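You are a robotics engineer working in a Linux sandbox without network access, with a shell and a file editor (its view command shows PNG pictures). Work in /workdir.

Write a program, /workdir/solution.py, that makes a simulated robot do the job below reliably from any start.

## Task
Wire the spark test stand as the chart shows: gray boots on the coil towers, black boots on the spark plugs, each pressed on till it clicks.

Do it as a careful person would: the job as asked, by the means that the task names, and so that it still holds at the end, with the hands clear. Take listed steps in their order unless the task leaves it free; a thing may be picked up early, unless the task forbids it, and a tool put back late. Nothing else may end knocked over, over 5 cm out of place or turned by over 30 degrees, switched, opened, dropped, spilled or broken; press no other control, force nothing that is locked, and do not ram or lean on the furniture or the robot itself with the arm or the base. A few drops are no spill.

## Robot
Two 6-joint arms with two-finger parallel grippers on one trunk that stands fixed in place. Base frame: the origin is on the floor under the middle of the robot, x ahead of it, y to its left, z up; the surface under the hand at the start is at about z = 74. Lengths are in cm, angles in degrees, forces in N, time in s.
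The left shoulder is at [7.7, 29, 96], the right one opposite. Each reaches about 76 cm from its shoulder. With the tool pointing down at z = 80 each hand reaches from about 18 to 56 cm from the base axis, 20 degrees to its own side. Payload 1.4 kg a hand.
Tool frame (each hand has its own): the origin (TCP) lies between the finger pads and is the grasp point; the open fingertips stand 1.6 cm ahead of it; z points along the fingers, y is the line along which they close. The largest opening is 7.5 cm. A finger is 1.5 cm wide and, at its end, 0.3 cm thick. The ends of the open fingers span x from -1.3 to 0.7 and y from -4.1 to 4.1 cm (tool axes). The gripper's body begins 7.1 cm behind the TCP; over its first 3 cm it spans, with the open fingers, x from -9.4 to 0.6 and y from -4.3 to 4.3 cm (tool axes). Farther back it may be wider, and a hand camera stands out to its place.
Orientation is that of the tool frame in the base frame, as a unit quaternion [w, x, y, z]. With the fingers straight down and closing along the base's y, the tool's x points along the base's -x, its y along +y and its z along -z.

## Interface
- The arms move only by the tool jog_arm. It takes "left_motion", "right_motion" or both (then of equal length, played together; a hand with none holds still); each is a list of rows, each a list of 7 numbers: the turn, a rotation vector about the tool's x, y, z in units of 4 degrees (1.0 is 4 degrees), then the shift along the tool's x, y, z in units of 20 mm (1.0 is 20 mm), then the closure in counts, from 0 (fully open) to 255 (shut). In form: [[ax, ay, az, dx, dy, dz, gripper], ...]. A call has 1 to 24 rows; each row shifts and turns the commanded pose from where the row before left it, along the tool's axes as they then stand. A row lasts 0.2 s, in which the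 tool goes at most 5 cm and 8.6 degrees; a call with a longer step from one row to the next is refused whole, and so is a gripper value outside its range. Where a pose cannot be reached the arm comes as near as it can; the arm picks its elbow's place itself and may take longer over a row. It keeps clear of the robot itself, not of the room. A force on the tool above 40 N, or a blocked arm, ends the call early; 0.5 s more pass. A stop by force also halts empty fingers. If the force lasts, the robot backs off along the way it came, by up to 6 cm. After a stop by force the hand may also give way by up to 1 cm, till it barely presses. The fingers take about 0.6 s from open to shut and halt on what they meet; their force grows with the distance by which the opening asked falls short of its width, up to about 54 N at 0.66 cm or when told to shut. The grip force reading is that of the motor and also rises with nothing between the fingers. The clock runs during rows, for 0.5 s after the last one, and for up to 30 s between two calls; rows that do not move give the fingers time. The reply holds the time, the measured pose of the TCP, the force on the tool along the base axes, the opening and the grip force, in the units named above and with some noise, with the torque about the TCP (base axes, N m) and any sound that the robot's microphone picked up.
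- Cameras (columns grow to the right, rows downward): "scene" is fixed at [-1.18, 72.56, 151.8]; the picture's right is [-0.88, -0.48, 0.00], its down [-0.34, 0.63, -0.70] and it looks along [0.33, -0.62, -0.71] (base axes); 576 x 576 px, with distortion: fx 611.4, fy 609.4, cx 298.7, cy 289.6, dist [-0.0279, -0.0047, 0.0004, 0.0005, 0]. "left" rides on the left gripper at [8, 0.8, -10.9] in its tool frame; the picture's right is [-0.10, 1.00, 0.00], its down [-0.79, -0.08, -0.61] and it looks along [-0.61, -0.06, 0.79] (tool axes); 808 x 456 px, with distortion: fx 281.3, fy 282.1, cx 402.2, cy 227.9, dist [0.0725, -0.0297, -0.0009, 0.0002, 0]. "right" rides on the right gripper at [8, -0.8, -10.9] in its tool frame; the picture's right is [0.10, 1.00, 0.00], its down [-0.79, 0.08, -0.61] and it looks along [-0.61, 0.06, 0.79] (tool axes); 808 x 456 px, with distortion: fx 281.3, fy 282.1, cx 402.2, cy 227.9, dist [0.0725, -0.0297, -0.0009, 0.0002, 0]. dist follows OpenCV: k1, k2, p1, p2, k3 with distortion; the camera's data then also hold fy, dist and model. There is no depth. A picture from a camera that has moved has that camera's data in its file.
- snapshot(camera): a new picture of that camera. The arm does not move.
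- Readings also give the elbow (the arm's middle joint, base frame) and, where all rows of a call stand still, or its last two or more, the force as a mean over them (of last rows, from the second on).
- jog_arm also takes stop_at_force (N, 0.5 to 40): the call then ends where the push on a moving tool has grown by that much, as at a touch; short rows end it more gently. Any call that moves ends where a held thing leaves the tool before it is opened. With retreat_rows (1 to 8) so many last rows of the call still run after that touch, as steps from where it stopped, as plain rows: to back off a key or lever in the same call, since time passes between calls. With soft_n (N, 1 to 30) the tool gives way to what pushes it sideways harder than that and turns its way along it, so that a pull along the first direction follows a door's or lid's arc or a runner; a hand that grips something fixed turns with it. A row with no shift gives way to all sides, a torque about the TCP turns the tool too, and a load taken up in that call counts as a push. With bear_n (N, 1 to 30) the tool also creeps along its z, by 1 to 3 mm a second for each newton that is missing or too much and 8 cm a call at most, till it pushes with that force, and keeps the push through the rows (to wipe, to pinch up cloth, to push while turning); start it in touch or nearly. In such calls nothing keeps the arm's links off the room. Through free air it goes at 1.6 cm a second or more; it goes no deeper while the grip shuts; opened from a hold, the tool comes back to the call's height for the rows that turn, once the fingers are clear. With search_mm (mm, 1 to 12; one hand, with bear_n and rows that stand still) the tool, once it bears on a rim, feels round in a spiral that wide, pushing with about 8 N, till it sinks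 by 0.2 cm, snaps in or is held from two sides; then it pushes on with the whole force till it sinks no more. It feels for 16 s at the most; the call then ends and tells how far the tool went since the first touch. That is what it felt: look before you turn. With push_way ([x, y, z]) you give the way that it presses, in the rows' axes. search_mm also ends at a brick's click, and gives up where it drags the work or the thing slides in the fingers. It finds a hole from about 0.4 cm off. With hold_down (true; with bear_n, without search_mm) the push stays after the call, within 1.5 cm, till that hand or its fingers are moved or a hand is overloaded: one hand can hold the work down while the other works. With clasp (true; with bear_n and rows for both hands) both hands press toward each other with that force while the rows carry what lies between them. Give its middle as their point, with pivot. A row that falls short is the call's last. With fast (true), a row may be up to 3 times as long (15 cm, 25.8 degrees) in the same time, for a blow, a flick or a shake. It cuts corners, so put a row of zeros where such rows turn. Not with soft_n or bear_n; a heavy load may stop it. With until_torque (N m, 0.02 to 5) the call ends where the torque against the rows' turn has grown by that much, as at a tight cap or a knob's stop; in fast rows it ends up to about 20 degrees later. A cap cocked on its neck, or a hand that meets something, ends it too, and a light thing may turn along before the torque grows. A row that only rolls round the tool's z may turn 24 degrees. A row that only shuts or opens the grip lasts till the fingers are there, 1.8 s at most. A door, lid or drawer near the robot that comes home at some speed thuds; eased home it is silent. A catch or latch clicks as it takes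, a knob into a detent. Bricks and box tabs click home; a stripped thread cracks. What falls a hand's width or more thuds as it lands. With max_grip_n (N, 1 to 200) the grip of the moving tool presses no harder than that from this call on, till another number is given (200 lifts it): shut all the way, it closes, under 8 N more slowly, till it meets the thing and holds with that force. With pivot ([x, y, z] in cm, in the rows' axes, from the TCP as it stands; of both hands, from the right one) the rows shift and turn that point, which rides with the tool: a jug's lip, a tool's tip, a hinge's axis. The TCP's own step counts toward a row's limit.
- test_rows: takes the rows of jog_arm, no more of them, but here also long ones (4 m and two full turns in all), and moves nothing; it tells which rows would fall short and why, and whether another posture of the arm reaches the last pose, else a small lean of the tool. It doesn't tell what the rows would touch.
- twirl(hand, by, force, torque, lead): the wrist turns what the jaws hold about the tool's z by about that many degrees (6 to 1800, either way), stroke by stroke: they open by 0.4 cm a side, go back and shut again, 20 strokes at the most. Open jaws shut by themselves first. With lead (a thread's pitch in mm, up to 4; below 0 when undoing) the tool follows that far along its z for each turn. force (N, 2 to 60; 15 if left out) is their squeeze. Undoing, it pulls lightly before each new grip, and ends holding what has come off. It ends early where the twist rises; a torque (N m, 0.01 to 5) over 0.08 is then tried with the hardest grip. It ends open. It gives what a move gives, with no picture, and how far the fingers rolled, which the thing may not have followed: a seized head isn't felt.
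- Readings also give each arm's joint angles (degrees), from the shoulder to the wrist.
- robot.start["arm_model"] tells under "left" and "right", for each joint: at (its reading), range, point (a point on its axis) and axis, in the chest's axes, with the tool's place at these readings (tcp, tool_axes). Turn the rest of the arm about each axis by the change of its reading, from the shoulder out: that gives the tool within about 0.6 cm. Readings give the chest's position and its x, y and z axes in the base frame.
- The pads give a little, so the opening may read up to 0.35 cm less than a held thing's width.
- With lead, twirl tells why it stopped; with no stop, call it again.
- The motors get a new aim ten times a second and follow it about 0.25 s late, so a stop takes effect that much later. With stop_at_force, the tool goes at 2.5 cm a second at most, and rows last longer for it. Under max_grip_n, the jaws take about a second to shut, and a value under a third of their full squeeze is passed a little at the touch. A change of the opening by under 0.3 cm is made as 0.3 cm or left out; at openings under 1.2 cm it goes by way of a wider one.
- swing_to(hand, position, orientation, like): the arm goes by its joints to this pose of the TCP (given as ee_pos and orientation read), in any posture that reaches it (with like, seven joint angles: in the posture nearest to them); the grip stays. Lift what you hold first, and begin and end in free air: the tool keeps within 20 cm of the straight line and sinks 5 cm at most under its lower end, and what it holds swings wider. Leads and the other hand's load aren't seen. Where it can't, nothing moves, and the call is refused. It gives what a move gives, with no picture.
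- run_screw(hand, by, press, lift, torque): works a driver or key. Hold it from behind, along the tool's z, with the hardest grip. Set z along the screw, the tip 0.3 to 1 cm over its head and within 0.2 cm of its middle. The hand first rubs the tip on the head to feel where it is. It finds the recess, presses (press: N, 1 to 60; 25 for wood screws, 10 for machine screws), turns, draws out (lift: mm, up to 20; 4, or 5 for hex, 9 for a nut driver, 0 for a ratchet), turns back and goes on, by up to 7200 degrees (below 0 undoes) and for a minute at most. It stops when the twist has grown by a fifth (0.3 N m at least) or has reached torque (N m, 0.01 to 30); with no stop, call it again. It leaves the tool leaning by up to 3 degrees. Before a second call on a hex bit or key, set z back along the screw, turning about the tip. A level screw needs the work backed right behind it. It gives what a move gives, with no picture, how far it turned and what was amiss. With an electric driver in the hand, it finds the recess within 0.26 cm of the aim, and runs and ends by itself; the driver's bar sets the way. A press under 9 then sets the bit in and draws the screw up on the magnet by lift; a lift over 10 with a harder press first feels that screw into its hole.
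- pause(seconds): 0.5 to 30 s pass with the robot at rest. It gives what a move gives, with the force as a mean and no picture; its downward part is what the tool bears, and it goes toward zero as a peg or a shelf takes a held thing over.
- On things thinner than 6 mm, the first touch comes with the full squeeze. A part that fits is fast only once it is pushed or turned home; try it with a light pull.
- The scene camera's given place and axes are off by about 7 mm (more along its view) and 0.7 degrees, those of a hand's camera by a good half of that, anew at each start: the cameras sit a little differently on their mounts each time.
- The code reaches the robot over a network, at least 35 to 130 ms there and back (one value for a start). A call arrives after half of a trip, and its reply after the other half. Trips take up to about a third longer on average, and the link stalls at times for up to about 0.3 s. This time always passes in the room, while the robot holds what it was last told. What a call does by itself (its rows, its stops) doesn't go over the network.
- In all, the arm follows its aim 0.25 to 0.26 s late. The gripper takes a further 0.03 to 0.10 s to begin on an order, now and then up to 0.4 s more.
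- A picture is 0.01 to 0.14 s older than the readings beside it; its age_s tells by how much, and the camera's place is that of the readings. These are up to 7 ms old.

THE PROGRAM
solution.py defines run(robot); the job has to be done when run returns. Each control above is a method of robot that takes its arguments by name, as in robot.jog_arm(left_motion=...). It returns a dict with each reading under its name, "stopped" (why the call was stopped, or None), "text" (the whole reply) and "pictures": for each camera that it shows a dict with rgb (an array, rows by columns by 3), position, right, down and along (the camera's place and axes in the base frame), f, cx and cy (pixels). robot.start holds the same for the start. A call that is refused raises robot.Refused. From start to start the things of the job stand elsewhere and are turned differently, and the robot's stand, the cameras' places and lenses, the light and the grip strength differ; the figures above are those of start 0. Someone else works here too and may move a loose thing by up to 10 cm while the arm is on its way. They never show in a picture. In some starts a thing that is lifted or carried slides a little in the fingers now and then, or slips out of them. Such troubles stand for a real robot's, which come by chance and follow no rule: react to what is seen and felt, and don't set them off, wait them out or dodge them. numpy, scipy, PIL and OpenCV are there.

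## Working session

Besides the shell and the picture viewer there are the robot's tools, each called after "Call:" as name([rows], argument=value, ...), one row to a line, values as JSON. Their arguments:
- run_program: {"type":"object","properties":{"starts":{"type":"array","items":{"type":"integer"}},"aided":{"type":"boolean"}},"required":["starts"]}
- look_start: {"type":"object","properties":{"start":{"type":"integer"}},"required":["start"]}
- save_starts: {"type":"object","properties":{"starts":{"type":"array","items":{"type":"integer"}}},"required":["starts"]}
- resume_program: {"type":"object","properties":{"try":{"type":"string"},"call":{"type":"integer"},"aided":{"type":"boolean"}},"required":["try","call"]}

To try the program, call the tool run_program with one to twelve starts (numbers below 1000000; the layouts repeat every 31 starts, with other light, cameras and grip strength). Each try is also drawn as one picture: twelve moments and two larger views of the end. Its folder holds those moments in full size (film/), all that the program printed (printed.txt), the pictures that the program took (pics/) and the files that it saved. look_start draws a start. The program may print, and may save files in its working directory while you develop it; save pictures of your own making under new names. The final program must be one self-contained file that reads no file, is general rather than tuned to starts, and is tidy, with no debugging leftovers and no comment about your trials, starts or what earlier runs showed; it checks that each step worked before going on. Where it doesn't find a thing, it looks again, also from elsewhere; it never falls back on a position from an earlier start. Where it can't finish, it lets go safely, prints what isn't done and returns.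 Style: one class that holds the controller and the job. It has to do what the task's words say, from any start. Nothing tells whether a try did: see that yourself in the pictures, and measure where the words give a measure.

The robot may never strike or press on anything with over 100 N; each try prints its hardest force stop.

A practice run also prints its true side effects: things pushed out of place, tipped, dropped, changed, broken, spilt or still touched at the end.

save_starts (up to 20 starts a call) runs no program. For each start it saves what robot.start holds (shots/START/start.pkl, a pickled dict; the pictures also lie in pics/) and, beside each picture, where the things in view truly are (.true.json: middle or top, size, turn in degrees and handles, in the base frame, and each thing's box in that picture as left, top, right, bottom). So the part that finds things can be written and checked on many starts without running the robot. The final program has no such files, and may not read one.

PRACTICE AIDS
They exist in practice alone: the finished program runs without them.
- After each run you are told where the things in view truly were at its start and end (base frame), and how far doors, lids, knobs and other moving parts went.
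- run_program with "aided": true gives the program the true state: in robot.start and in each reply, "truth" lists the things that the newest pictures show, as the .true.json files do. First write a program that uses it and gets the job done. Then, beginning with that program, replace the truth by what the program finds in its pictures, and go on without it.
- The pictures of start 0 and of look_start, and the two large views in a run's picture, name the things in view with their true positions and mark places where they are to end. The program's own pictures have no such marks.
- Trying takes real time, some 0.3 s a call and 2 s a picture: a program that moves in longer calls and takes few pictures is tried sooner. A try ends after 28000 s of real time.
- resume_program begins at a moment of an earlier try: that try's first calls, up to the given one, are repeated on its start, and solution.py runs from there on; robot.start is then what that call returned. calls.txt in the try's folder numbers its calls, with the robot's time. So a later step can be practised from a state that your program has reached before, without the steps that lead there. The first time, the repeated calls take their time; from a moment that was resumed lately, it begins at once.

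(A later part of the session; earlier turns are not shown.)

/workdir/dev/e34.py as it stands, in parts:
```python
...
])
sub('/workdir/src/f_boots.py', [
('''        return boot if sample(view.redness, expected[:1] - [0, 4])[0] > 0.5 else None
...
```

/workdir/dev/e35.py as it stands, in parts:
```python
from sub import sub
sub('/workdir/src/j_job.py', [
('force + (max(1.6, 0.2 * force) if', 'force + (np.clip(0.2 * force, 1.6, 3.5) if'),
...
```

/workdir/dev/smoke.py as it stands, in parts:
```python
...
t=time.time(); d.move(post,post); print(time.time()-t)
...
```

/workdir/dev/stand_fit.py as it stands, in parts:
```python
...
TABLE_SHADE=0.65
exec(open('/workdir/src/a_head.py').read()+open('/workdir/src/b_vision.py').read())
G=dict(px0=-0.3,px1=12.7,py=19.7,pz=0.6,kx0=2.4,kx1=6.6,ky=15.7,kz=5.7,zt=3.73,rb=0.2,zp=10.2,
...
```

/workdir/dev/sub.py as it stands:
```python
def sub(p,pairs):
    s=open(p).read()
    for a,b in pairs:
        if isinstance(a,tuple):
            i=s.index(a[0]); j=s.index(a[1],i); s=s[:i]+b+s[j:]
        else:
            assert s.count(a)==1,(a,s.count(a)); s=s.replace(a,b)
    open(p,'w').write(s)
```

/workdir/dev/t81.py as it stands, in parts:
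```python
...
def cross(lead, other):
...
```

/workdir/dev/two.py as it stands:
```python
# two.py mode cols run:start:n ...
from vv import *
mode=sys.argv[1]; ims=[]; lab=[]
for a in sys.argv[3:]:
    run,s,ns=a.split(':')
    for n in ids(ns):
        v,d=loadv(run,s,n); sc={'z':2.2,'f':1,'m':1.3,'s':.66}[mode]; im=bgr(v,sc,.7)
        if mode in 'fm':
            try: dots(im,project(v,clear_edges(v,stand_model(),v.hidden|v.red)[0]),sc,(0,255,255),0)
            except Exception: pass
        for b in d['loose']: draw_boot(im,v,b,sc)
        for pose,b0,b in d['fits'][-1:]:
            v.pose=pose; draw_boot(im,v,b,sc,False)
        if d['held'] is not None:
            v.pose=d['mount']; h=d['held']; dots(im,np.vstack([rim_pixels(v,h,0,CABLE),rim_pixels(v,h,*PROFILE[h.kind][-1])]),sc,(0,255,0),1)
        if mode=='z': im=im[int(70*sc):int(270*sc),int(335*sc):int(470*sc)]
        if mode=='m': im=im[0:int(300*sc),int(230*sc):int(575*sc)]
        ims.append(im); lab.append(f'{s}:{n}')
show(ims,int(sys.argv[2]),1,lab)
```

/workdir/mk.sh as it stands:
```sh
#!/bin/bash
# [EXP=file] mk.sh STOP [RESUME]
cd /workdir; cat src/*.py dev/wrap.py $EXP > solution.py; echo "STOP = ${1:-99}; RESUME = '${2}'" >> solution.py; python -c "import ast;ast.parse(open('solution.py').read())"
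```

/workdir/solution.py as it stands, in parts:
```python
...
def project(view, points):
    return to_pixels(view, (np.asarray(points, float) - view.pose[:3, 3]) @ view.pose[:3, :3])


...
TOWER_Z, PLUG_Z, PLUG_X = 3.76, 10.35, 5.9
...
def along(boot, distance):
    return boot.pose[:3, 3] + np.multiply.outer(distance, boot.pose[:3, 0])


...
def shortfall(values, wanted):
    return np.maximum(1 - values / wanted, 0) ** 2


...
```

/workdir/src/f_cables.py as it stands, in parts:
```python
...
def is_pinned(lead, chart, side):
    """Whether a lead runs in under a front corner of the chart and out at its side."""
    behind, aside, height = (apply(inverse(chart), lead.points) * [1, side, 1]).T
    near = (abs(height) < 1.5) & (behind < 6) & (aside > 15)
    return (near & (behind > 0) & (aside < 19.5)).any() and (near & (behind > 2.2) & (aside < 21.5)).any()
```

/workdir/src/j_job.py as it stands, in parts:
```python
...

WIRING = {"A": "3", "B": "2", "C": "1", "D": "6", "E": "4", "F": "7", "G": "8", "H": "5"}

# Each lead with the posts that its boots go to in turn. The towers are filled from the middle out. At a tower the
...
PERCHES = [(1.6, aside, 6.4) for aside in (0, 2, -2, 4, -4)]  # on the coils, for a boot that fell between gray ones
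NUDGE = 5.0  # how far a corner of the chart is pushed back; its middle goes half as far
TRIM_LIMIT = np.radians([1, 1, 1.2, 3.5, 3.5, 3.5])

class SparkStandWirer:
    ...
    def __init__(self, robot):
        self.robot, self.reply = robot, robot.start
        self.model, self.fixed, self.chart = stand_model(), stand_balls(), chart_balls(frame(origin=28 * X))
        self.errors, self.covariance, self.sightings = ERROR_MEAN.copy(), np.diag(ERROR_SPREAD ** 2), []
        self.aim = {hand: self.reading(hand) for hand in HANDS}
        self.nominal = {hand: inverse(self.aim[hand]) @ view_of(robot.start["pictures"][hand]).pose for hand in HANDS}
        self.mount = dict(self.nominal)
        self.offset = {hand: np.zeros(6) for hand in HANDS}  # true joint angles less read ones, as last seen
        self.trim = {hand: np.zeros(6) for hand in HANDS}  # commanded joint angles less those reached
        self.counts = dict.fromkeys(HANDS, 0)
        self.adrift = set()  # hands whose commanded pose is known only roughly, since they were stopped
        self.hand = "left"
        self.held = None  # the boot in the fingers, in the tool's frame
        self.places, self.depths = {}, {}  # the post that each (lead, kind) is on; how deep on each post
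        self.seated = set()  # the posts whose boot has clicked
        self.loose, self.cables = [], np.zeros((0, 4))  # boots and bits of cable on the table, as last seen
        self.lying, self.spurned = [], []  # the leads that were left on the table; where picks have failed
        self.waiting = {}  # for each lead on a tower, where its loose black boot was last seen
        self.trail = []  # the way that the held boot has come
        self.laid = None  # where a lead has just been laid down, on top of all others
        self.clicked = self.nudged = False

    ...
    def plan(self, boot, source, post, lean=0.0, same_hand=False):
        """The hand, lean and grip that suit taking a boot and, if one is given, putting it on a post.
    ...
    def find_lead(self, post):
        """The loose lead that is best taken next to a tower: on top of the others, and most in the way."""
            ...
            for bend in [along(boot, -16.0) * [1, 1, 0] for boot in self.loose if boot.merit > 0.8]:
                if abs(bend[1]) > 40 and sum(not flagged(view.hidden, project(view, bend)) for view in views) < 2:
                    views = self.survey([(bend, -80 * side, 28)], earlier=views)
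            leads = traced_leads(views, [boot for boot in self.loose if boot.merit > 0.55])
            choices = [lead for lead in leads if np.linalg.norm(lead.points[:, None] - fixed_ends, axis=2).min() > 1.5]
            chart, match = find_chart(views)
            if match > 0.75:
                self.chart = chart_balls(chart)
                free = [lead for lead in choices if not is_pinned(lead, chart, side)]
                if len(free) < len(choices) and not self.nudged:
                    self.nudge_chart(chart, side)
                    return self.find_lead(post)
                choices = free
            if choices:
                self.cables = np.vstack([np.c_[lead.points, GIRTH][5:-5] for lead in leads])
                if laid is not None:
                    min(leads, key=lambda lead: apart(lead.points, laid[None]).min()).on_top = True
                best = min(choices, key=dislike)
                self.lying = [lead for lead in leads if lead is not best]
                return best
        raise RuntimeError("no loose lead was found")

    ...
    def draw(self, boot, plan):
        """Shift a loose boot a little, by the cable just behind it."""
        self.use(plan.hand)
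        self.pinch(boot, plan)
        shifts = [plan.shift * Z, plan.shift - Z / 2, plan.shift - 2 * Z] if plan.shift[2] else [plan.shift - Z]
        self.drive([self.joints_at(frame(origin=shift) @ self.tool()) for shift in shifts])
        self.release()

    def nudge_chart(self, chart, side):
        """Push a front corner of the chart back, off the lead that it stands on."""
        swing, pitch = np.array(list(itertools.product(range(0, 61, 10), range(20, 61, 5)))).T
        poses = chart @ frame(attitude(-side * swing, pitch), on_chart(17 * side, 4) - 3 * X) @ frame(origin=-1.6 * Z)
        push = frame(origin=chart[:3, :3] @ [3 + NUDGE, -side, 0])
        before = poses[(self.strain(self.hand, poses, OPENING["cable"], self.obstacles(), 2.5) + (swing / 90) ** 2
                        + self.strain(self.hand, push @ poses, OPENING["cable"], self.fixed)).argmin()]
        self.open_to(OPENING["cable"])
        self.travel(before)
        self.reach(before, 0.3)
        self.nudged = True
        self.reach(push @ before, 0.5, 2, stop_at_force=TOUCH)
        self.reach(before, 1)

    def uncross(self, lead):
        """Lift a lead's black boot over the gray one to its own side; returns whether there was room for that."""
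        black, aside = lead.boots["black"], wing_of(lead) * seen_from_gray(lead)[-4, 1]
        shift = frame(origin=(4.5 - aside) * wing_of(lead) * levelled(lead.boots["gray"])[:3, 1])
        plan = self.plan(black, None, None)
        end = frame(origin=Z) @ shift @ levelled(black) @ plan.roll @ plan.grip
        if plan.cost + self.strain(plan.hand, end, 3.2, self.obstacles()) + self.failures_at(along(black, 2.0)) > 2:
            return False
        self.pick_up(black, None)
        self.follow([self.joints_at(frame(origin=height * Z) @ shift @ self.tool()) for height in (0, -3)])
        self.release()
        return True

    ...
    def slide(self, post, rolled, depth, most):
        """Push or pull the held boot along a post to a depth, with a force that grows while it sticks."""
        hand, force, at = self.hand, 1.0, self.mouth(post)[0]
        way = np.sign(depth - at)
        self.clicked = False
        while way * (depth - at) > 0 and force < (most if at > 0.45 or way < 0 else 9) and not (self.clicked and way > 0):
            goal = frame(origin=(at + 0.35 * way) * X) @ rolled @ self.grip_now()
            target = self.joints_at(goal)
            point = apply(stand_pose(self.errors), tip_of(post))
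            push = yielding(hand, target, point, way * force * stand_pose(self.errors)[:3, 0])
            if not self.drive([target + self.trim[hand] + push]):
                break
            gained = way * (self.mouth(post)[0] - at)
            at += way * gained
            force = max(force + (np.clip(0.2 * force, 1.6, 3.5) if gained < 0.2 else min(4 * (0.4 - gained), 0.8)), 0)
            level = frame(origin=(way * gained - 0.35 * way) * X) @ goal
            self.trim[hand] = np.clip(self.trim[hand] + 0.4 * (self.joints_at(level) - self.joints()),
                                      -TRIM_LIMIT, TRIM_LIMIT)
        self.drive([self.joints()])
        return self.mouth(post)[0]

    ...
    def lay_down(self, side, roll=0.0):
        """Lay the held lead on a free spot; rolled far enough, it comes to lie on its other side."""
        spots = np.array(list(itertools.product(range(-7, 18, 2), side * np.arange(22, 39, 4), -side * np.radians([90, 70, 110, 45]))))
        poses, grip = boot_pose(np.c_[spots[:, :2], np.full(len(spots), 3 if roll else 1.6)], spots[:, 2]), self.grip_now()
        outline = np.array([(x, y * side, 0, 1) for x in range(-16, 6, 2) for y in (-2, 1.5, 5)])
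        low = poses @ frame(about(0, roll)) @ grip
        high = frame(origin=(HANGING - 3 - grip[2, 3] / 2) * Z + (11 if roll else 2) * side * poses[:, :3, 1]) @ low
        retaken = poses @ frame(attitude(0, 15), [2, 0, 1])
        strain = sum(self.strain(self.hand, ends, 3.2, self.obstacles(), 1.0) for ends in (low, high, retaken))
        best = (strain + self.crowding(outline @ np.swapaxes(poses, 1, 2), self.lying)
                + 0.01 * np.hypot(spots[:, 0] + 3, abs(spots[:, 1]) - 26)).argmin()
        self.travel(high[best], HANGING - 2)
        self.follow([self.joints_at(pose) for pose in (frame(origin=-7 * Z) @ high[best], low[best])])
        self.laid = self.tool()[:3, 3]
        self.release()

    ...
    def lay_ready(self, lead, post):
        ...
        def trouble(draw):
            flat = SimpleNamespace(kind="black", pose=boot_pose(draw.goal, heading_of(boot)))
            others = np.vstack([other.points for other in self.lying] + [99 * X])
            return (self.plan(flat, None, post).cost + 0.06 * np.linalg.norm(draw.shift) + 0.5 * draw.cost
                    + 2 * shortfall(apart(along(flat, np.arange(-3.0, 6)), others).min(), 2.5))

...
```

```bash
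cd /workdir; cut -c1-200 runs/041_start12/log.txt | tail -42; for s in 603 607; do echo "== $s"; grep -A200 "DROPPED" runs/041_start$s/log.txt | grep "== op\|#\|!!\|squeeze\|plan \|held\|seen" | cut -c1-170 | head -60; done; grep "== op\|#" runs/041_start608/log.txt | cut -c1-150 | tail -12
```

```text
    travel c30 t77 l [14.87 28.09 14.72] y-90 l0 p10 err [0.03 0.09 0.12] q [ -1.  46.  60.  77.  80. -92.]
    look 11 c31 l share 0.92 at [14.78 28.03 14.7 ] y-90 l0 p9 corr [-0.11 -0.15 -0.15] [ 0.04 -0.18 -0.06] gap 2.11 cpu 1.8
    travel c32 t82 l [12.87 39.49 15.04] y-90 l0 p-0 err [-0.13 -0.07 -0.08] q [ -12.   43.   67.   74.   90. -103.]
    look 12 c33 l share -1.00 at [12.74 39.42 14.96] y-90 l-0 p0 corr [0. 0. 0.] [0. 0. 0.] gap 2.11 cpu 1.3
    travel c34 t88 l [-5.13 39.49 15.04] y-90 l0 p-0 err [ 0.02 -0.22 -0.22] q [ -19.    5.  121.   57.   90. -109.]
    look 13 c35 l share -1.00 at [-5.11 39.27 14.82] y-90 l-0 p0 corr [0. 0. 0.] [0. 0. 0.] gap 2.11 cpu 1.7
    loose g[21.55 16.44  0.93] yaw-133 up1 m1.04; b[23.01 23.38  0.57] yaw-103 up-1 m1.04; g[-5.6  13.89  1.  ] yaw-116 up0 m1.04; b[ 3.91 24.28  0.61] yaw-93 up-1 m1.04; g[18.88 24.74  0.87] yaw-103 
    # CHART [30.62  2.53] -3.1 0.91
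    plan g[-0.46 24.98  1.  ] yaw-92 up1 m0.95 -> left cost 1.45 grip [1.84 0.   0.85] y-0 l0 p22 cpu 0.2
    plan g[18.88 24.74  0.87] yaw-103 up3 m1.04 -> left cost 0.39 grip [1.92 0.   0.9 ] y-0 l0 p17 cpu 0.3
    plan g[-5.6  13.89  1.  ] yaw-116 up0 m1.04 -> left cost 0.09 grip [1.84 0.   0.85] y-0 l0 p22 cpu 0.2
    # LEAD look 13 g[-5.6  13.89  1.  ] yaw-116 up0 m1.04 wing 1 crossed False ends 2 others 4
Traceback (most recent call last):
  File "solution.py", line 2242, in run
    d = Dev(r); d.t0 = time.time(); d.run()
                                    ~~~~~^^
  File "solution.py", line 2101, in run
    self.wire(lead, posts)
    ~~~~~~~~~^^^^^^^^^^^^^
  File "solution.py", line 2228, in wire
    super().wire(lead, posts)
    ~~~~~~~~~~~~^^^^^^^^^^^^^
  File "solution.py", line 2064, in wire
    while done < len(steps) and self.attempt(2, *steps[done]):
                                ~~~~~~~~~~~~^^^^^^^^^^^^^^^^^
  File "solution.py", line 2051, in attempt
    step(*arguments)
    ~~~~^^^^^^^^^^^^
  File "solution.py", line 2233, in move
    super().move(lead, post)
    ~~~~~~~~~~~~^^^^^^^^^^^^
  File "solution.py", line 2013, in move
    self.fetch(post)
    ~~~~~~~~~~^^^^^^
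  File "solution.py", line 1950, in fetch
    lead = self.find_lead(post)
  File "solution.py", line 2178, in find_lead
    pickle.dump(dict(best=l, lying=s.lying, loose=s.loose, shots=list(range(s.shot - len(s.views) + 1, s.shot + 1))), open(f'leads{s.shot:03d}.pkl', 'wb')); s.views = None
                                                                                     ~~~^^^^^^^^^
TypeError: object of type 'NoneType' has no len()

== end 88.4 132.16143655776978
== 603
    # DROPPED
    # NOTE c189 look 42 dropped on purpose
== op 5 D->3 c190 t301 real 508
    # BLACK look 50 b[-0.41  3.62  1.01] yaw-8 up2 m0.69
    plan b[-0.41  3.62  1.01] yaw-8 up2 m0.69 -> left cost 10.58 grip [ 2.22 -0.22  0.87] y-0 l14 p17 cpu 0.5
    plan b[2.08 3.62 6.4 ] yaw-8 up0 m0.00 -> left cost 0.44 grip [2.22 0.   0.9 ] y-0 l0 p17 cpu 0.5
    plan b[2.08 5.62 6.4 ] yaw-8 up0 m0.00 -> left cost 0.40 grip [2.22 0.   0.9 ] y-0 l0 p17 cpu 0.5
    plan b[2.08 1.62 6.4 ] yaw-8 up0 m0.00 -> left cost 0.41 grip [2.22 0.   0.9 ] y-0 l0 p17 cpu 0.5
    plan b[2.08 7.62 6.4 ] yaw-8 up0 m0.00 -> left cost 0.43 grip [2.22 0.   0.9 ] y-0 l0 p17 cpu 0.5
    plan b[ 2.08 -0.38  6.4 ] yaw-8 up0 m0.00 -> left cost 0.43 grip [ 2.   -0.09  0.74] y0 l7 p32 cpu 0.6
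    plan b[2.08 5.62 6.4 ] yaw-8 up0 m0.00 -> left cost 0.40 grip [2.22 0.   0.9 ] y-0 l0 p17 cpu 0.5
    # DRAW b[-0.41  3.62  1.01] yaw-8 up2 m0.69 [2.49 2.   5.41] left 0.53 [-5.14  4.31  1.97] y-26 l8 p17
    # PINCH look 51
    squeeze gap 0.08 1.8
    # NOTE c215 look 51 the fingers missed the cable
== op 6 D->3 c220 t414 real 695
    # BLACK look 56 b[-0.77  7.61  4.19] yaw5 up-0 m0.80
    plan b[-0.77  7.61  4.19] yaw5 up-0 m0.80 -> left cost 9.02 grip [2.05 0.23 0.93] y-0 l-14 p9 cpu 0.5
    plan b[2.08 7.61 6.4 ] yaw5 up0 m0.00 -> left cost 0.34 grip [2.22 0.   0.9 ] y-0 l0 p17 cpu 0.6
    plan b[2.08 9.61 6.4 ] yaw5 up0 m0.00 -> left cost 0.35 grip [2.22 0.   0.9 ] y-0 l0 p17 cpu 0.5
    plan b[2.08 5.61 6.4 ] yaw5 up0 m0.00 -> left cost 0.35 grip [2.22 0.   0.9 ] y-0 l0 p17 cpu 0.5
    plan b[ 2.08 11.61  6.4 ] yaw5 up0 m0.00 -> left cost 1.36 grip [ 1.63 -0.16  0.65] y-0 l14 p38 cpu 0.5
    plan b[2.08 3.61 6.4 ] yaw5 up0 m0.00 -> left cost 0.36 grip [2.22 0.   0.9 ] y-0 l0 p17 cpu 0.5
    plan b[2.08 7.61 6.4 ] yaw5 up0 m0.00 -> left cost 0.34 grip [2.22 0.   0.9 ] y-0 l0 p17 cpu 0.5
    # DRAW b[-0.77  7.61  4.19] yaw5 up-0 m0.80 [2.85 0.   2.21] left 0.0 [-5.53  7.22  4.2 ] y5 l0 p2
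    # PINCH look 57
    squeeze gap 0.68 58.6
    # BLACK look 65 b[-1.09  6.71  6.22] yaw6 up6 m0.63
    plan b[-1.09  6.71  6.22] yaw6 up6 m0.63 -> left cost 0.02 grip [2.99 0.   0.66] y-0 l0 p9 cpu 0.5
    plan b[-1.09  6.71  6.22] yaw6 up6 m0.63 -> left cost 0.02 grip [2.99 0.   0.66] y-0 l0 p9 cpu 0.5
    # NOTE c262 look 66 the boot isn't where it was seen
== op 7 D->3 c265 t579 real 968
    # BLACK look 74 b[-1.1   6.75  6.16] yaw7 up5 m0.61
    plan b[-1.1   6.75  6.16] yaw7 up5 m0.61 -> left cost 0.04 grip [3.04 0.   0.68] y-0 l0 p5 cpu 0.5
    plan b[-1.1   6.75  6.16] yaw7 up5 m0.61 -> left cost 0.04 grip [3.04 0.   0.68] y-0 l0 p5 cpu 0.5
    plan b[-1.35  6.27  6.83] yaw3 up7 m0.52 -> left cost 0.00 grip [2.9  0.   0.61] y-0 l0 p17 cpu 0.2
    # NOTE c286 look 76 the boot isn't where it was seen
== op 8 D->3 c289 t674 real 1125
    # BLACK look 84 b[-0.19  7.82  3.22] yaw4 up-2 m0.68
    plan b[-0.19  7.82  3.22] yaw4 up-2 m0.68 -> left cost 13.87 grip [ 2.85 -0.3   0.49] y-0 l32 p22 cpu 0.5
    plan b[2.08 7.82 6.4 ] yaw4 up0 m0.00 -> left cost 0.65 grip [2.82 0.   0.9 ] y-0 l0 p17 cpu 0.5
    plan b[2.08 9.82 6.4 ] yaw4 up0 m0.00 -> left cost 0.38 grip [2.22 0.   0.9 ] y-0 l0 p17 cpu 0.5
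    plan b[2.08 5.82 6.4 ] yaw4 up0 m0.00 -> left cost 0.54 grip [3.01 0.   0.98] y-0 l0 p5 cpu 0.5
    plan b[ 2.08 11.82  6.4 ] yaw4 up0 m0.00 -> left cost 1.57 grip [ 1.63 -0.25  0.62] y-0 l22 p38 cpu 0.5
    plan b[2.08 3.82 6.4 ] yaw4 up0 m0.00 -> left cost 0.33 grip [2.22 0.   0.9 ] y-0 l0 p17 cpu 0.6
    plan b[2.08 9.82 6.4 ] yaw4 up0 m0.00 -> left cost 0.38 grip [2.22 0.   0.9 ] y-0 l0 p17 cpu 0.5
    # DRAW b[-0.19  7.82  3.22] yaw4 up-2 m0.68 [2.27 2.   3.16] left 0.47 [-4.96  7.49  3.42] y-14 l0 p20
    # PINCH look 85
    squeeze gap 0.54 59.0
      !! call 315 stopped in row 3 (left hand): the force on the tool passed its limit at 47 N (the readings are from after the stop); the commanded pose is now the measu
      !! swing 320
    # BLACK look 93 b[-1.07  4.31  3.41] yaw-14 up1 m0.55
    plan b[-1.07  4.31  3.41] yaw-14 up1 m0.55 -> left cost 15.11 grip [1.85 0.3  0.48] y0 l-32 p45 cpu 0.4
    plan b[-3.57  4.31  0.88] yaw-14 up0 m0.00 -> left cost 9.08 grip [ 3.08 -0.24  0.97] y-0 l14 p1 cpu 0.4
    plan b[-5.07  4.31  0.88] yaw-14 up0 m0.00 -> left cost 8.69 grip [ 2.18 -0.37  0.92] y0 l22 p1 cpu 0.4
    plan b[-5.07  7.31  0.88] yaw-14 up0 m0.00 -> left cost 3.09 grip [ 3.08 -0.12  0.99] y-0 l7 p1 cpu 0.3
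    plan b[-5.07  1.31  0.88] yaw-14 up0 m0.00 -> left cost 4.24 grip [2.14 0.   0.85] y-0 l0 p22 cpu 0.4
    plan b[-2.07  8.31  0.88] yaw-14 up0 m0.00 -> left cost 8.71 grip [1.55 0.   0.57] y-0 l0 p45 cpu 0.3
    plan b[-7.07  4.31  0.88] yaw-14 up0 m0.00 -> left cost 4.47 grip [ 3.08 -0.24  0.97] y-0 l14 p1 cpu 0.3
    plan b[2.07 4.31 6.4 ] yaw-14 up0 m0.00 -> left cost 0.45 grip [ 2.22 -0.11  0.89] y-0 l7 p17 cpu 0.4
== 607
    # DROPPED
    # NOTE c355 look 54 dropped on purpose
== op 5 F->7 c356 t510 real 888
    # BLACK look 59 b[-0.32 -8.37  3.35] yaw7 up-0 m0.88
    plan b[-0.32 -8.37  3.35] yaw7 up-0 m0.88 -> right cost 13.84 grip [ 1.55 -0.3   0.48] y-0 l32 p45 cpu 0.5
    plan b[ 2.08 -8.37  6.4 ] yaw7 up0 m0.00 -> right cost 0.89 grip [2.82 0.   0.9 ] y-0 l0 p17 cpu 0.5
    plan b[ 2.08 -6.37  6.4 ] yaw7 up0 m0.00 -> right cost 0.48 grip [3.01 0.   0.98] y-0 l0 p5 cpu 0.5
    plan b[  2.08 -10.37   6.4 ] yaw7 up0 m0.00 -> right cost 0.81 grip [2.07 0.1  0.79] y-0 l-7 p27 cpu 0.5
    plan b[ 2.08 -4.37  6.4 ] yaw7 up0 m0.00 -> right cost 0.41 grip [2.22 0.   0.9 ] y-0 l0 p17 cpu 0.5
    plan b[  2.08 -12.37   6.4 ] yaw7 up0 m0.00 -> right cost 1.83 grip [ 1.63 -0.16  0.65] y-0 l14 p38 cpu 0.5
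    plan b[ 2.08 -6.37  6.4 ] yaw7 up0 m0.00 -> right cost 0.48 grip [3.01 0.   0.98] y-0 l0 p5 cpu 0.5
    # DRAW b[-0.32 -8.37  3.35] yaw7 up-0 m0.88 [2.4  2.   3.05] right 0.7 [-5.07 -8.95  3.38] y-11 l-8 p20
    # PINCH look 60
    squeeze gap 0.59 49.6
    # BLACK look 65 b[-0.14 -7.06  4.58] yaw21 up4 m0.81
    plan b[-0.14 -7.06  4.58] yaw21 up4 m0.81 -> right cost 5.87 grip [ 2.05 -0.23  0.93] y-0 l14 p9 cpu 0.4
    plan b[ 2.05 -7.06  6.4 ] yaw21 up0 m0.00 -> right cost 0.33 grip [2.52 0.11 0.89] y-0 l-7 p17 cpu 0.4
    plan b[ 2.05 -5.06  6.4 ] yaw21 up0 m0.00 -> right cost 0.31 grip [2.22 0.11 0.89] y-0 l-7 p17 cpu 0.5
    plan b[ 2.05 -9.06  6.4 ] yaw21 up0 m0.00 -> right cost 0.31 grip [2.22 0.11 0.89] y-0 l-7 p17 cpu 0.5
    plan b[ 2.05 -3.06  6.4 ] yaw21 up0 m0.00 -> right cost 0.31 grip [2.22 0.11 0.89] y-0 l-7 p17 cpu 0.8
    plan b[  2.05 -11.06   6.4 ] yaw21 up0 m0.00 -> right cost 0.72 grip [2.28 0.22 0.9 ] y0 l-14 p13 cpu 0.5
    plan b[ 2.05 -7.06  6.4 ] yaw21 up0 m0.00 -> right cost 0.33 grip [2.52 0.11 0.89] y-0 l-7 p17 cpu 0.5
    # DRAW b[-0.14 -7.06  4.58] yaw21 up4 m0.81 [2.19 0.   1.86] right 0.69 [-4.6  -8.75  4.24] y39 l0 p11
    # PINCH look 66
    squeeze gap 0.56 50.0
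    # BLACK look 71 b[-0.15 -7.85  4.82] yaw16 up0 m0.78
    plan b[-0.15 -7.85  4.82] yaw16 up0 m0.78 -> right cost 5.52 grip [3.08 0.   1.  ] y-0 l0 p1 cpu 0.4
    # NOTE c412 look 71 the hand can't get at the black boot
== op 6 F->7 c412 t690 real 1198
    # BLACK look 76 b[ 0.04 -8.08  4.39] yaw15 up2 m0.78
    plan b[ 0.04 -8.08  4.39] yaw15 up2 m0.78 -> right cost 9.22 grip [2.14 0.21 0.83] y-0 l-14 p22 cpu 0.3
    plan b[ 2.07 -8.08  6.4 ] yaw15 up0 m0.00 -> right cost 0.42 grip [2.44 0.1  0.85] y-0 l-7 p22 cpu 0.4
    plan b[ 2.07 -6.08  6.4 ] yaw15 up0 m0.00 -> right cost 0.33 grip [2.14 0.1  0.85] y-0 l-7 p22 cpu 0.4
    plan b[  2.07 -10.08   6.4 ] yaw15 up0 m0.00 -> right cost 0.41 grip [2.14 0.1  0.85] y-0 l-7 p22 cpu 0.3
    plan b[ 2.07 -4.08  6.4 ] yaw15 up0 m0.00 -> right cost 0.33 grip [2.14 0.1  0.85] y-0 l-7 p22 cpu 0.3
    plan b[  2.07 -12.08   6.4 ] yaw15 up0 m0.00 -> right cost 1.83 grip [1.84 0.45 0.72] y-0 l-32 p22 cpu 0.3
    plan b[ 2.07 -6.08  6.4 ] yaw15 up0 m0.00 -> right cost 0.33 grip [2.14 0.1  0.85] y-0 l-7 p22 cpu 0.4
    # DRAW b[ 0.04 -8.08  4.39] yaw15 up2 m0.78 [2.03 2.   2.02] right 1.49 [-4.59 -9.29  4.24] y-3 l-8 p20
    # PINCH look 77
    squeeze gap 0.58 49.7
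    # BLACK look 82 b[-0.13 -7.11  5.08] yaw21 up7 m0.83
    plan b[-0.13 -7.11  5.08] yaw21 up7 m0.83 -> right cost 2.15 grip [ 3.08 -0.12  0.99] y-0 l7 p1 cpu 0.4
    plan b[-0.13 -7.11  5.08] yaw21 up7 m0.83 -> right cost 2.15 grip [ 3.08 -0.12  0.99] y-0 l7 p1 cpu 0.4
    plan b[-0.1  -7.15  4.85] yaw20 up3 m0.88 -> right cost 3.46 grip [ 1.98 -0.22  0.9 ] y-0 l14 p13 cpu 0.2
    squeeze gap 1.65 49.7
    held moved 0.03 grip [ 2.23 -0.01  0.88] y0 l-0 p8 mouth [  4.61 -10.14  13.22] | est-true [-0.04  0.62 -0.78] up -0.1 tilt 105
    held moved 0.00 grip [ 2.23 -0.01  0.88] y0 l-0 p8 mouth [ 5.2  -9.9  10.21] | est-true [-0.05  0.57 -0.79] up -0.2 tilt 105
    held moved 0.00 grip [ 2.24 -0.01  0.88] y0 l-0 p8 mouth [ 5.24 -9.94 10.37] | est-true [-0.02  0.63 -0.83] up -0.2 tilt 105
    held moved 0.04 grip [ 2.2  -0.04  0.87] y0 l-0 p9 mouth [ 5.33 -9.95 10.62] | est-true [-0.03  0.66 -0.87] up -0.4 tilt 104
== op 4 E->E c198 t289 real 521
    # CHART [30.38 -3.69] 1.5 0.88
    # LEAD look 49 g[-11.42 -13.63   1.2 ] yaw54 up4 m0.77 wing -1 crossed False ends 2 others 3
== op 5 E->4 c245 t375 real 672
    # BLACK look 58 b[-3.07 -9.64  0.83] yaw-18 up-0 m1.02
== op 6 D->6 c285 t430 real 775
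    # NOTE c287 look 65 the boot has come off 3
== op 7 D->6 c288 t434 real 781
    # BLACK look 70 b[-0.51  3.45  3.29] yaw-23 up-2 m0.70
    # DRAW b[-0.51  3.45  3.29] yaw-23 up-2 m0.70 [2.55 4.   3.1 ] left 1.29 [-4.9   5.35  3.43] y-5 l-8 p20
    # PINCH look 71
    # BLACK look 76 b[0.2  8.24 5.53] yaw7 up-3 m0.82
```

```bash
cd /workdir/dev; python two.py f 3 41:12:6,7,8,9,11,12
```

```text
(no output)
```

View /workdir/dev/z.png

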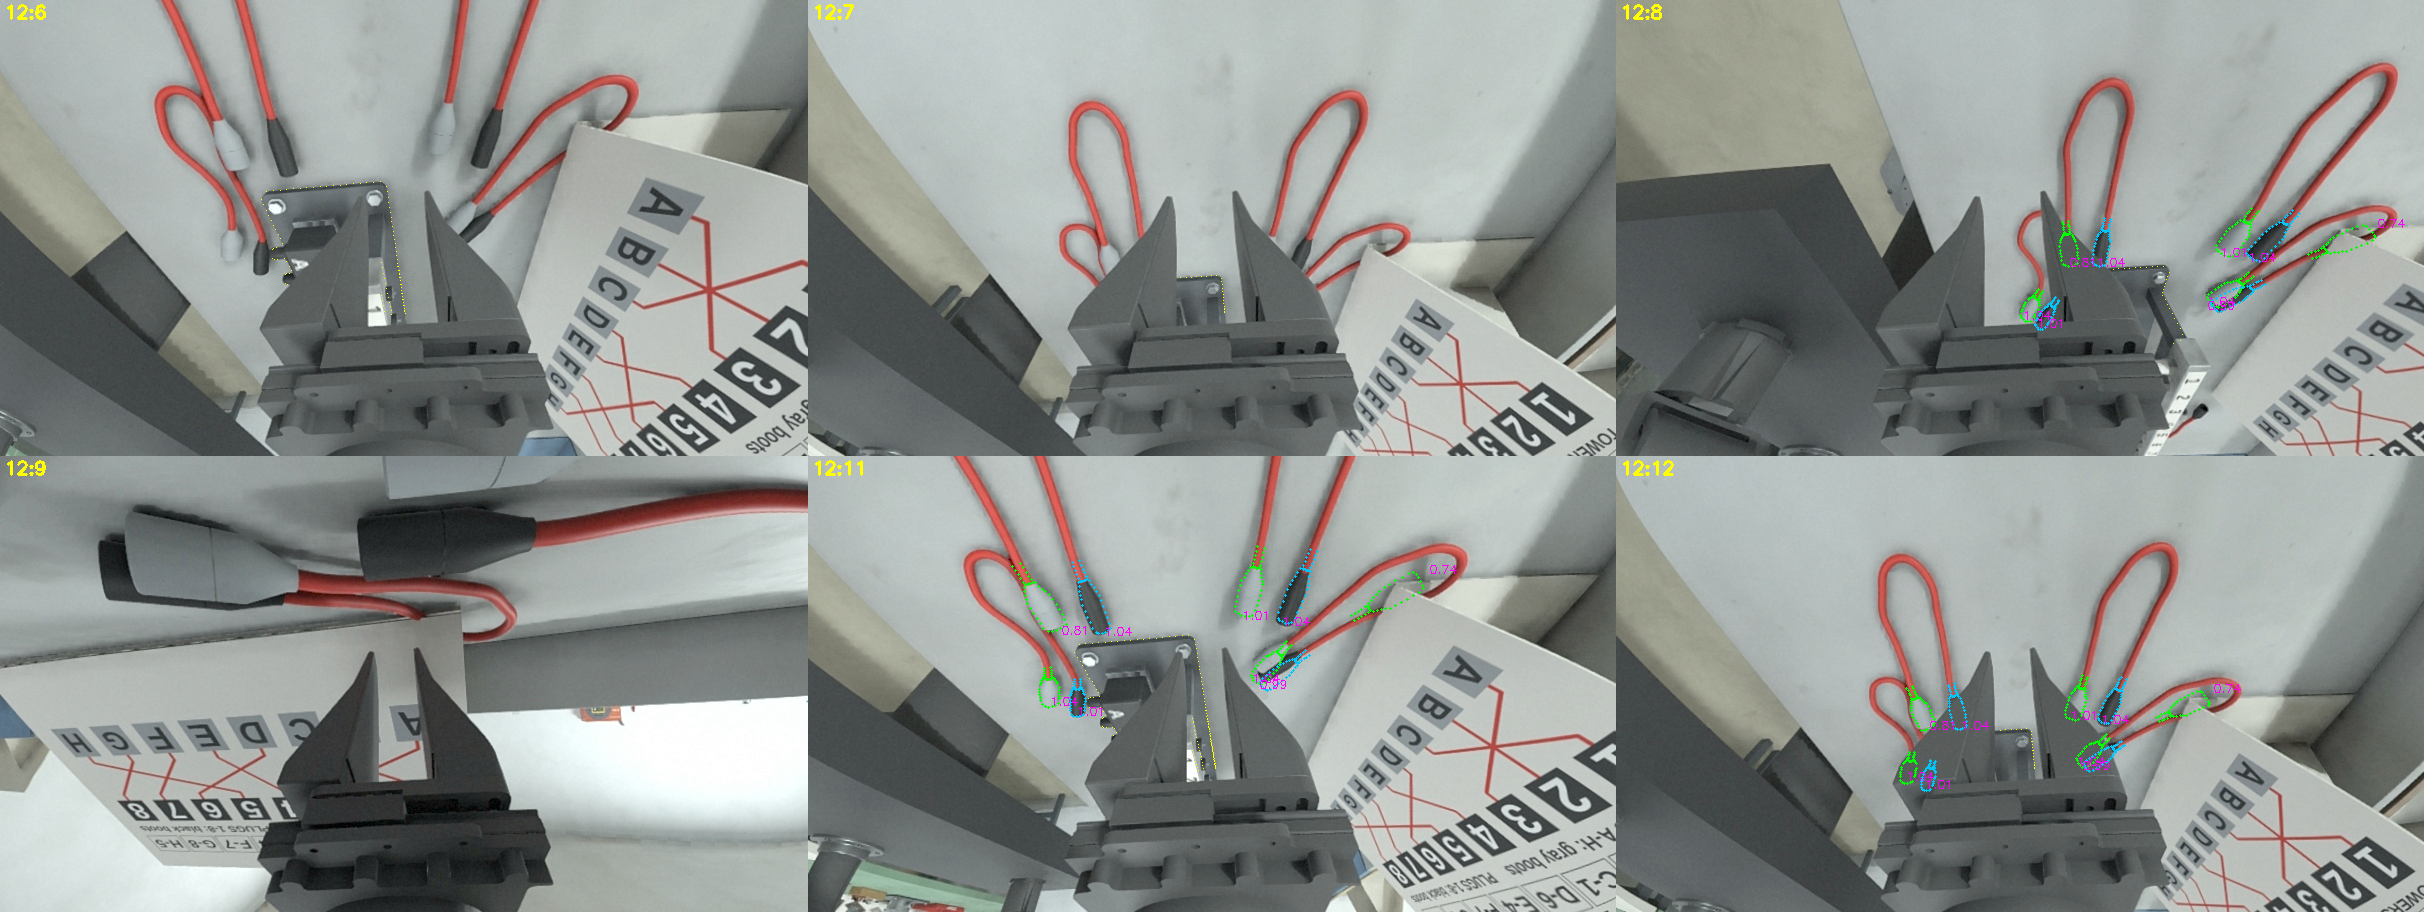

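```bash
cd /workdir; python - <<'E'
import sys,re; sys.path.insert(0,'dev')
from sub import sub
s=open('src/j_job.py').read()
a=s.index('    def nudge_chart'); b=s.index('    def uncross')
open('src/j_job.py','w').write(s[:a]+s[b:])
sub('src/j_job.py',[
("""NUDGE = 5.0  # how far a corner of the chart is pushed back; its middle goes half as far
""",""),
("self.clicked = self.nudged = False","self.clicked = False"),
("""                free = [lead for lead in choices if not is_pinned(lead, chart, side)]
                if len(free) < len(choices) and not self.nudged:
                    self.nudge_chart(chart, side)
                    return self.find_lead(post)
                choices = free
""","""                choices = [lead for lead in choices if not is_pinned(lead, chart, side)]
"""),
("""        raise RuntimeError("no loose lead was found")""","""        raise RuntimeError("no free lead was found")"""),
("""            return (self.plan(flat, None, post).cost + 0.06 * np.linalg.norm(draw.shift) + 0.5 * draw.cost
                    + 2 * shortfall(""","""            return (self.plan(flat, None, post).cost + 0.06 * np.linalg.norm(draw.shift) + 0.5 * draw.cost
                    + 3 * (draw.goal[2] > TOWER_Z) + 2 * shortfall("""),
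])
sub('src/f_cables.py',[('''"""Whether a lead runs in under a front corner of the chart and out at its side."""''','''"""Whether a lead runs in at the chart's front and out at its side, so that it would drag the chart along."""''')])
E
cat src/*.py > solution.py; python -m pyflakes solution.py 2>&1 | head; python - <<'E'
import ast,re
src=open('/workdir/solution.py').read(); t=ast.parse(src)
names=[n.name for n in ast.walk(t) if isinstance(n,ast.FunctionDef)]+[x.id for n in t.body if isinstance(n,ast.Assign) for g in n.targets for x in ast.walk(g) if isinstance(x,ast.Name)]
print('unused',[n for n in names if len(re.findall(r'\b'+n+r'\b',src))<2]); print('classes',[n.name for n in ast.walk(t) if isinstance(n,ast.ClassDef)])
print('long',[(i+1,len(l)) for i,l in enumerate(src.split('\n')) if len(l)>128])
E
grep -n -i "open(\|pickle\|print(\|debug\|todo\|start [0-9]\|layout\|trial \|truth" solution.py | cut -c1-150; sed -n 1,30p solution.py; grep -n "#" solution.py | cut -c1-170 | sed -n 1,80p; sed -n '/def lay_ready/,/return boot/p' solution.py; cat dev/smoke.py
```

```text
python3.13: No module named pyflakes
unused ['__init__']
classes ['SparkStandWirer']
long [(724, 132), (782, 139), (1858, 135)]
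2035:                print(f"{' '.join((step.__name__, *arguments))}: {trouble}")
2088:        print(f"Not done: {missing}." if missing else "All leads are wired.")
import itertools
from contextlib import suppress
from copy import copy
from types import SimpleNamespace

import cv2
import numpy as np
from scipy.ndimage import minimum_filter
from scipy.spatial import KDTree
from scipy.spatial.transform import Rotation

cv2.setNumThreads(1)
X, Y, Z = np.eye(3)
TABLE = 74.0


# ---------------------------------------------------------------- geometry

def unit(v):
    v = np.asarray(v, float)
    return v / np.maximum(np.linalg.norm(v, axis=-1, keepdims=True), 1e-12)


def turn(vector):
    """Rotation matrix of a rotation vector in radians."""
    return cv2.Rodrigues(np.asarray(vector, float))[0]


def turn_of(matrix):
    return Rotation.from_matrix(matrix).as_rotvec()
17:# ---------------------------------------------------------------- geometry
62:# ------------------------------------------------------------------ vision
145:# A model is a set of boxes and cones, each with a shade from 0 (black) to 1 (white).
321:# --------------------------------------------------------------- kinematics
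328:STIFFNESS = 100 * np.array([400, 600, 600, 24, 15, 10.0])  # N cm per rad
405:# -------------------------------------------------------------------- hand
408:FINGER = np.array([[1.36, -0.87, 0.25], [-1.38, -3.0, 0.75], [-5.3, -7.1, 2.45], [-7.1, -9.4, 2.45]])  # z, x, thickness
470:# ------------------------------------------------------------------- stand
471:# Stand frame: origin on the table under the middle of the tower tips, x along the towers and plugs.
579:# ------------------------------------------------------------------- boots
580:# A boot's frame has its origin where the cable enters it, and x toward its mouth.
583:PADS = np.array([-0.2, 0, 0.7])  # where the fingers hold a boot, in the tool's frame
586:END_PROBES = np.array([  # along the boot, toward the eye, aside; weight: red is due if it is positive, else none is
593:STUB = np.array([(0, -1.5, 1), (-2, -4, 1), (2, -4, 1), (0, -8, 1),  # pixels about a held cable's end; 1: red is due
678:    prior[:6, :6] = np.linalg.inv(boot.covariance)  # the other unknowns: the cable's bend, and how blur swells outlines
760:    if end is None:  # another cable may cover it
765:    droop = np.array([1, 0, -lever[2], 0, lever[0]])  # a tilt about the cable's end
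843:# ------------------------------------------------------------------ cables
846:LYING = np.interp(np.arange(NODES), [0, 12, 28, 40], [0.95, 0.35, 0.35, 0.95])  # heights along a lead that lies flat
847:GIRTH = np.r_[1.0, 1, 1, 0.9, 0.7, [CABLE] * NODES, 0.7, 0.9, 1, 1, 1]  # radii along a lead, from mouth to mouth
972:# ------------------------------------------------------------- calibration
973:# The unknowns: each arm's six joint errors, then the stand's place and yaw in the base frame.
1033:# --------------------------------------------------------------- clearance
1034:# Obstacles are balls (x, y, z, radius) in the stand's frame.
1036:HEIGHTS = np.array([-1.4, 0.0, 1.4, 3.3, 4.5, 5.2, 10.2, 10.3])  # above the TCP
1037:THICKNESS = np.array([0.25, 0.5, 0.75, 1.55, 2.1, 2.4, 2.45, 1.5])  # of a finger there
1094:    blade, root = 0.74 * (-back - 2.0 - 0.86 * height), 0.96 * (2.34 - 0.29 * back - height)  # the finger's sloping front
1130:# ------------------------------------------------------------------- grips
1133:SQUEEZED = {"gray": (1.0, 1.5), "black": (1.35, 2.0)}  # the openings that a loose boot gives under the full grip
1134:STATION = {"gray": 2.7, "black": 3.3}  # where the pads best hold a boot
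1135:SEATED = {"gray": 1.75, "black": 2.2}  # how deep a post goes into a boot that has clicked
1216:# --------------------------------------------------------------------- job
1220:# Each lead with the posts that its boots go to in turn. The towers are filled from the middle out. At a tower the
1221:# hand needs the plug above it and those next to that one bare, so some black boots wait on another plug, unclicked.
1225:STAND_OFF = 1.3  # how far before a post a boot is brought to its height
1227:HANGING = 24.0  # held this high by one boot, a lead hangs clear of the table
1228:TOUCH = 20.0  # the force at which a hand that comes down stops
1229:AWKWARD, BLOCKED = 1.2, 5.0  # costs of a plan: from here on it is avoided, and from there on never tried
1230:SIDE_VIEWS = ((-4, 25, -90), (16, 25, -90), (14, 39, -90), (-4, 39, -90))  # x, y and heading, on the left
1232:BLACK_VIEWS = ((((0, 0), (3, -60)), (1,), 0.7),  # shifts and headings, heights to search at, least merit
1235:PERCHES = [(1.6, aside, 6.4) for aside in (0, 2, -2, 4, -4)]  # on the coils, for a boot that fell between gray ones
1249:        self.offset = {hand: np.zeros(6) for hand in HANDS}  # true joint angles less read ones, as last seen
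1250:        self.trim = {hand: np.zeros(6) for hand in HANDS}  # commanded joint angles less those reached
1252:        self.adrift = set()  # hands whose commanded pose is known only roughly, since they were stopped
1254:        self.held = None  # the boot in the fingers, in the tool's frame
1255:        self.places, self.depths = {}, {}  # the post that each (lead, kind) is on; how deep on each post
1256:        self.seated = set()  # the posts whose boot has clicked
1257:        self.loose, self.cables = [], np.zeros((0, 4))  # boots and bits of cable on the table, as last seen
1258:        self.lying, self.spurned = [], []  # the leads that were left on the table; where picks have failed
1259:        self.waiting = {}  # for each lead on a tower, where its loose black boot was last seen
1260:        self.trail = []  # the way that the held boot has come
1261:        self.laid = None  # where a lead has just been laid down, on top of all others
1264:    # ---- arm control
1376:    # ---- seeing
1455:            view.hidden |= grown(covered(view, hulls), 4)  # of boots that others may lie on, only the cable's end
1465:    # ---- planning
1577:    # ---- finding boots
1655:    # ---- handling boots
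1744:        if lift:  # the lead hangs on edge, and is let down sideways so that it lies flat again
1847:        if room < 17.5:  # the lead's bend has to swing in under the platform
1925:    # ---- the job
1972:                rigid = balls[balls[:, 0] > -2.5]  # the gray boots' cables give way
    def lay_ready(self, lead, post):
        """Find the black boot of a lead that is on its tower. If it lies awkwardly, it is drawn aside."""
        def trouble(draw):
            flat = SimpleNamespace(kind="black", pose=boot_pose(draw.goal, heading_of(boot)))
            others = np.vstack([other.points for other in self.lying] + [99 * X])
            return (self.plan(flat, None, post).cost + 0.06 * np.linalg.norm(draw.shift) + 0.5 * draw.cost
                    + 3 * (draw.goal[2] > TOWER_Z) + 2 * shortfall(apart(along(flat, np.arange(-3.0, 6)), others).min(), 2.5))

        for patience in (2, 1, 0):
            boot = self.find_black(lead)
            self.loose = [other for other in self.loose if other is not boot]
            unsteady = 1.5 * (is_propped(boot) and boot.pose[2, 3] < TOWER_Z + 1)
            cost = self.plan(boot, None, post).cost + unsteady
            if cost < AWKWARD or not patience:
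                break
            middle, balls = along(boot, 2.1), self.obstacles()
            draws = [self.plan_draw(boot, goal, balls) for goal in middle * [1, 1, 0] + 0.88 * Z + DRAWS]
            draws = [draw for draw in draws if draw.cost < AWKWARD]
            if cost > BLOCKED + unsteady and abs(middle[1]) < COLUMNS[0]:
                rigid = balls[balls[:, 0] > -2.5]  # the gray boots' cables give way
                draws += [self.plan_draw(boot, goal, rigid) for goal in middle * Y + PERCHES]
            draw = min(draws, key=trouble, default=None)
            if not draw or trouble(draw) > cost - 0.2:
                break
            self.draw(boot, draw)
        if cost > BLOCKED + unsteady:
            raise RuntimeError("the hand can't get at the black boot")
        self.waiting[lead] = boot
        return boot
exec(open('/workdir/dev/off.py').read())
import builtins
run_,s_,n_=map(int,sys.argv[1:4])
d,L=state(run_,s_,n_); S=pickle.load(open(f'/workdir/runs/{run_:03d}_start{s_}/leads{n_:03d}.pkl','rb')); V=[loadv(run_,s_,k)[0] for k in S['shots']]
LOG=[]
def W(*a):
    t=' '.join(map(str,a))
    if '#' in t or '==' in t: print(t[:170])
d.t0=0; d.reply['t']=0; loose=list(d.loose)
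def survey(spots,**k):
    for p,h,k in spots: d.travel(d.viewpoint(p,h,k))
    d.loose=list(loose); d.views=V; return V
d.survey=survey; d.look=lambda *a,**k: V[0]; d.flush=lambda:None; d.pending={}
def fit_boot(v,b):
    if v is V[0] and FAKE: b=copy(b); b.merit=1; FITS.append((0,b,b)); return b
    return _fit(v,b)
FAKE=True; shade_fits=lambda *a:True; fit_held=lambda v,b,g:b
_j=R.jog_arm
def jog(s,**k):
    r=_j(s,**k); r['left_gripper_force']=r['right_gripper_force']=50
    if getattr(d,'thin',0): r[d.hand+'_finger_gap']=min(r[d.hand+'_finger_gap'],.6) if d.counts[d.hand]==255 else r[d.hand+'_finger_gap']
    elif d.counts[d.hand]==255 and getattr(d,'kind','')=='gray': r[d.hand+'_finger_gap']=1.25
    if d.quiet: r['text']='t: snap' if d.mouth(d.quiet)[0]>1.7 else 't:'
    return r
R.jog_arm=jog; R.swing_to=lambda s,**k:s.r
_p=Dev.pinch
def pinch(s,l,p):
    global off_cable
    o=off_cable; off_cable=lambda v,p:np.zeros(p.shape[:-1]); s.thin=1
    try: _p(s,l,p)
    finally: off_cable=o; s.thin=0
Dev.pinch=pinch
_g=Dev.grip
def grip(s,b,*a): s.kind=b.kind; return _g(s,b,*a)
Dev.grip=grip
d.errors[12]=float(sys.argv[4])
post='D' if d.hand=='left' else 'E'
t=time.time(); d.move(post,post); print(time.time()-t)
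d.loose=[]; 
def fb(lead): return boot_at('black',np.array([-5.0,8.6*side_of(post),.86]),X,np.ones(5))
d.find_black=fb; d.move(post,'3' if post=='D' else '4'); d.move(post,'6' if post=='D' else '5'); print(d.places,d.depths)
d.forget('6' if post=='D' else '5'); d.take_off(post)
d.tow(L[-1],d.plan_pinch(L[-1]),0); d.tow(L[-1],d.plan_pinch(L[-1]),1); d.pick_up(L[0].boots['gray'],None,-.35); d.lay_down(1,1.3); d.let_go(); d.inspect(); d.park(); print(d.undone())
```

```bash
cd /workdir; sed -n '724p;782p;1858p' solution.py; python - <<'E'
import sys; sys.path.insert(0,'dev')
from sub import sub
sub('src/j_job.py',[
("""        spots = np.array(list(itertools.product(range(-7, 18, 2), side * np.arange(22, 39, 4), -side * np.radians([90, 70, 110, 45]))))
""","""        spots = np.array(list(itertools.product(
            range(-7, 18, 2), side * np.arange(22, 39, 4), -side * np.radians([90, 70, 110, 45]))))
"""),
("""WIRING = {"A": "3", "B": "2", "C": "1", "D": "6", "E": "4", "F": "7", "G": "8", "H": "5"}
""","""WIRING = {"A": "3", "B": "2", "C": "1", "D": "6", "E": "4", "F": "7", "G": "8", "H": "5"}  # the chart: tower to plug
""")])
s=open('src/a_head.py').read()
open('src/a_head.py','w').write('''"""Wires the spark test stand: gray boots on the coil towers, black boots on the spark plugs, each till it clicks.

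The hand cameras are placed on a model of the stand, which also calibrates the arms. Boots and cables are found in
their pictures, and every grip is planned for clearance and checked by sight and by the fingers' opening.
"""
'''+s)
E
```

```text
    return project(view, along(boot, station) + radius * (np.cos(angles) * np.cross(aside, axis) + squash * np.sin(angles) * aside))
        step = np.linalg.solve(weighted @ jacobian + np.linalg.inv(spread), weighted @ (np.r_[end, mouth] - now.ravel() + jacobian @ step))
        spots = np.array(list(itertools.product(range(-7, 18, 2), side * np.arange(22, 39, 4), -side * np.radians([90, 70, 110, 45]))))
```

```bash
cd /workdir; python - <<'E'
import sys; sys.path.insert(0,'dev')
from sub import sub
sub('src/f_boots.py',[
("""    return project(view, along(boot, station) + radius * (np.cos(angles) * np.cross(aside, axis) + squash * np.sin(angles) * aside))
""","""    rim = np.cos(angles) * np.cross(aside, axis) + squash * np.sin(angles) * aside
    return project(view, along(boot, station) + radius * rim)
"""),
("""        step = np.linalg.solve(weighted @ jacobian + np.linalg.inv(spread), weighted @ (np.r_[end, mouth] - now.ravel() + jacobian @ step))
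""","""        step = np.linalg.solve(weighted @ jacobian + np.linalg.inv(spread),
                               weighted @ (np.r_[end, mouth] - now.ravel() + jacobian @ step))
""")])
E
grep -n -B7 -A1 "rim = np.cos" src/f_boots.py; ./mk.sh 99; (timeout 250 python dev/smoke.py 23 12 8 31 2>&1 | tail -8 | cut -c1-200) & (sed -i '/^for r,s,n in/,$d' dev/t96.py; timeout 200 python dev/t96.py 2>&1 | grep "DRAW\|Error\|===" | cut -c1-150); wait; cat src/*.py > solution.py; cp -r src old/src_v42; python -c "import solution; print(solution.run)"; md5sum solution.py
```

```text
141-    return boot.merit > 0.5 or (boot.outline > 0.6 and boot.end > 0.4)
142-
143-
144-def rim_pixels(view, boot, station, radius, squash=1.0):
145-    """Pixels of the near side of a circle about the boot's axis; the middle one faces the eye."""
146-    axis, angles = boot.pose[:3, 0], np.linspace(-0.8, 0.8, 9)[:, None]
147-    aside = unit(np.cross(axis, view.pose[:3, 3] - along(boot, station)))
148:    rim = np.cos(angles) * np.cross(aside, axis) + squash * np.sin(angles) * aside
149-    return project(view, along(boot, station) + radius * rim)
===== 603 ['1', '2', 'A', 'B', 'C', 'D']
DRAW [1.6 4.1 6.4] [2.56 0.   2.43] left 0.58 [-5.07  4.53  2.78] y-24 l8 p14
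===== 607 ['1', '2', '3', '4', '8', 'A', 'B', 'C', 'D', 'E', 'F', 'G', 'H']
DRAW [ 1.6  -8.63  6.4 ] [2.19 0.   2.88] right 0.6 [-4.86 -9.15  3.67] y-11 l-8 p20
===== 608 ['1', '2', '4', '7', '8', 'A', 'B', 'C', 'D', 'E', 'F', 'G', 'H']
DRAW [1.6  6.19 6.4 ] [2.41 2.   2.99] left 1.25 [-5.05  4.86  3.19] y-27 l0 p20
===== 608 ['1', '2', '4', '7', '8', 'A', 'B', 'C', 'D', 'E', 'F', 'G', 'H']
DRAW [1.6  2.42 6.4 ] [ 2.56 -2.    4.53] left 2.74 [-5.23  4.87  1.81] y-24 l0 p20
    # PINCH look 1
    # PINCHPLAN cost 0.77 [27.58 24.21  1.77] y44 l0 p12
    # PINCH look 1
    # LAY (1, 1.3)
    # NOTE c0 look 0 None
== op 3 inspect look 1
    # INSPECT 
[('A', 'A'), ('A', '3'), ('B', 'B'), ('B', '2'), ('C', 'C'), ('C', '1'), ('D', 'D'), ('D', '6'), ('E', 'E'), ('E', '4'), ('F', 'F'), ('F', '7'), ('G', 'G'), ('G', '8'), ('H', 'H'), ('H', '5')]
<function run at 0x7f50cd538e00>
702d3280bbd6bf612892a0066632b902  solution.py
```

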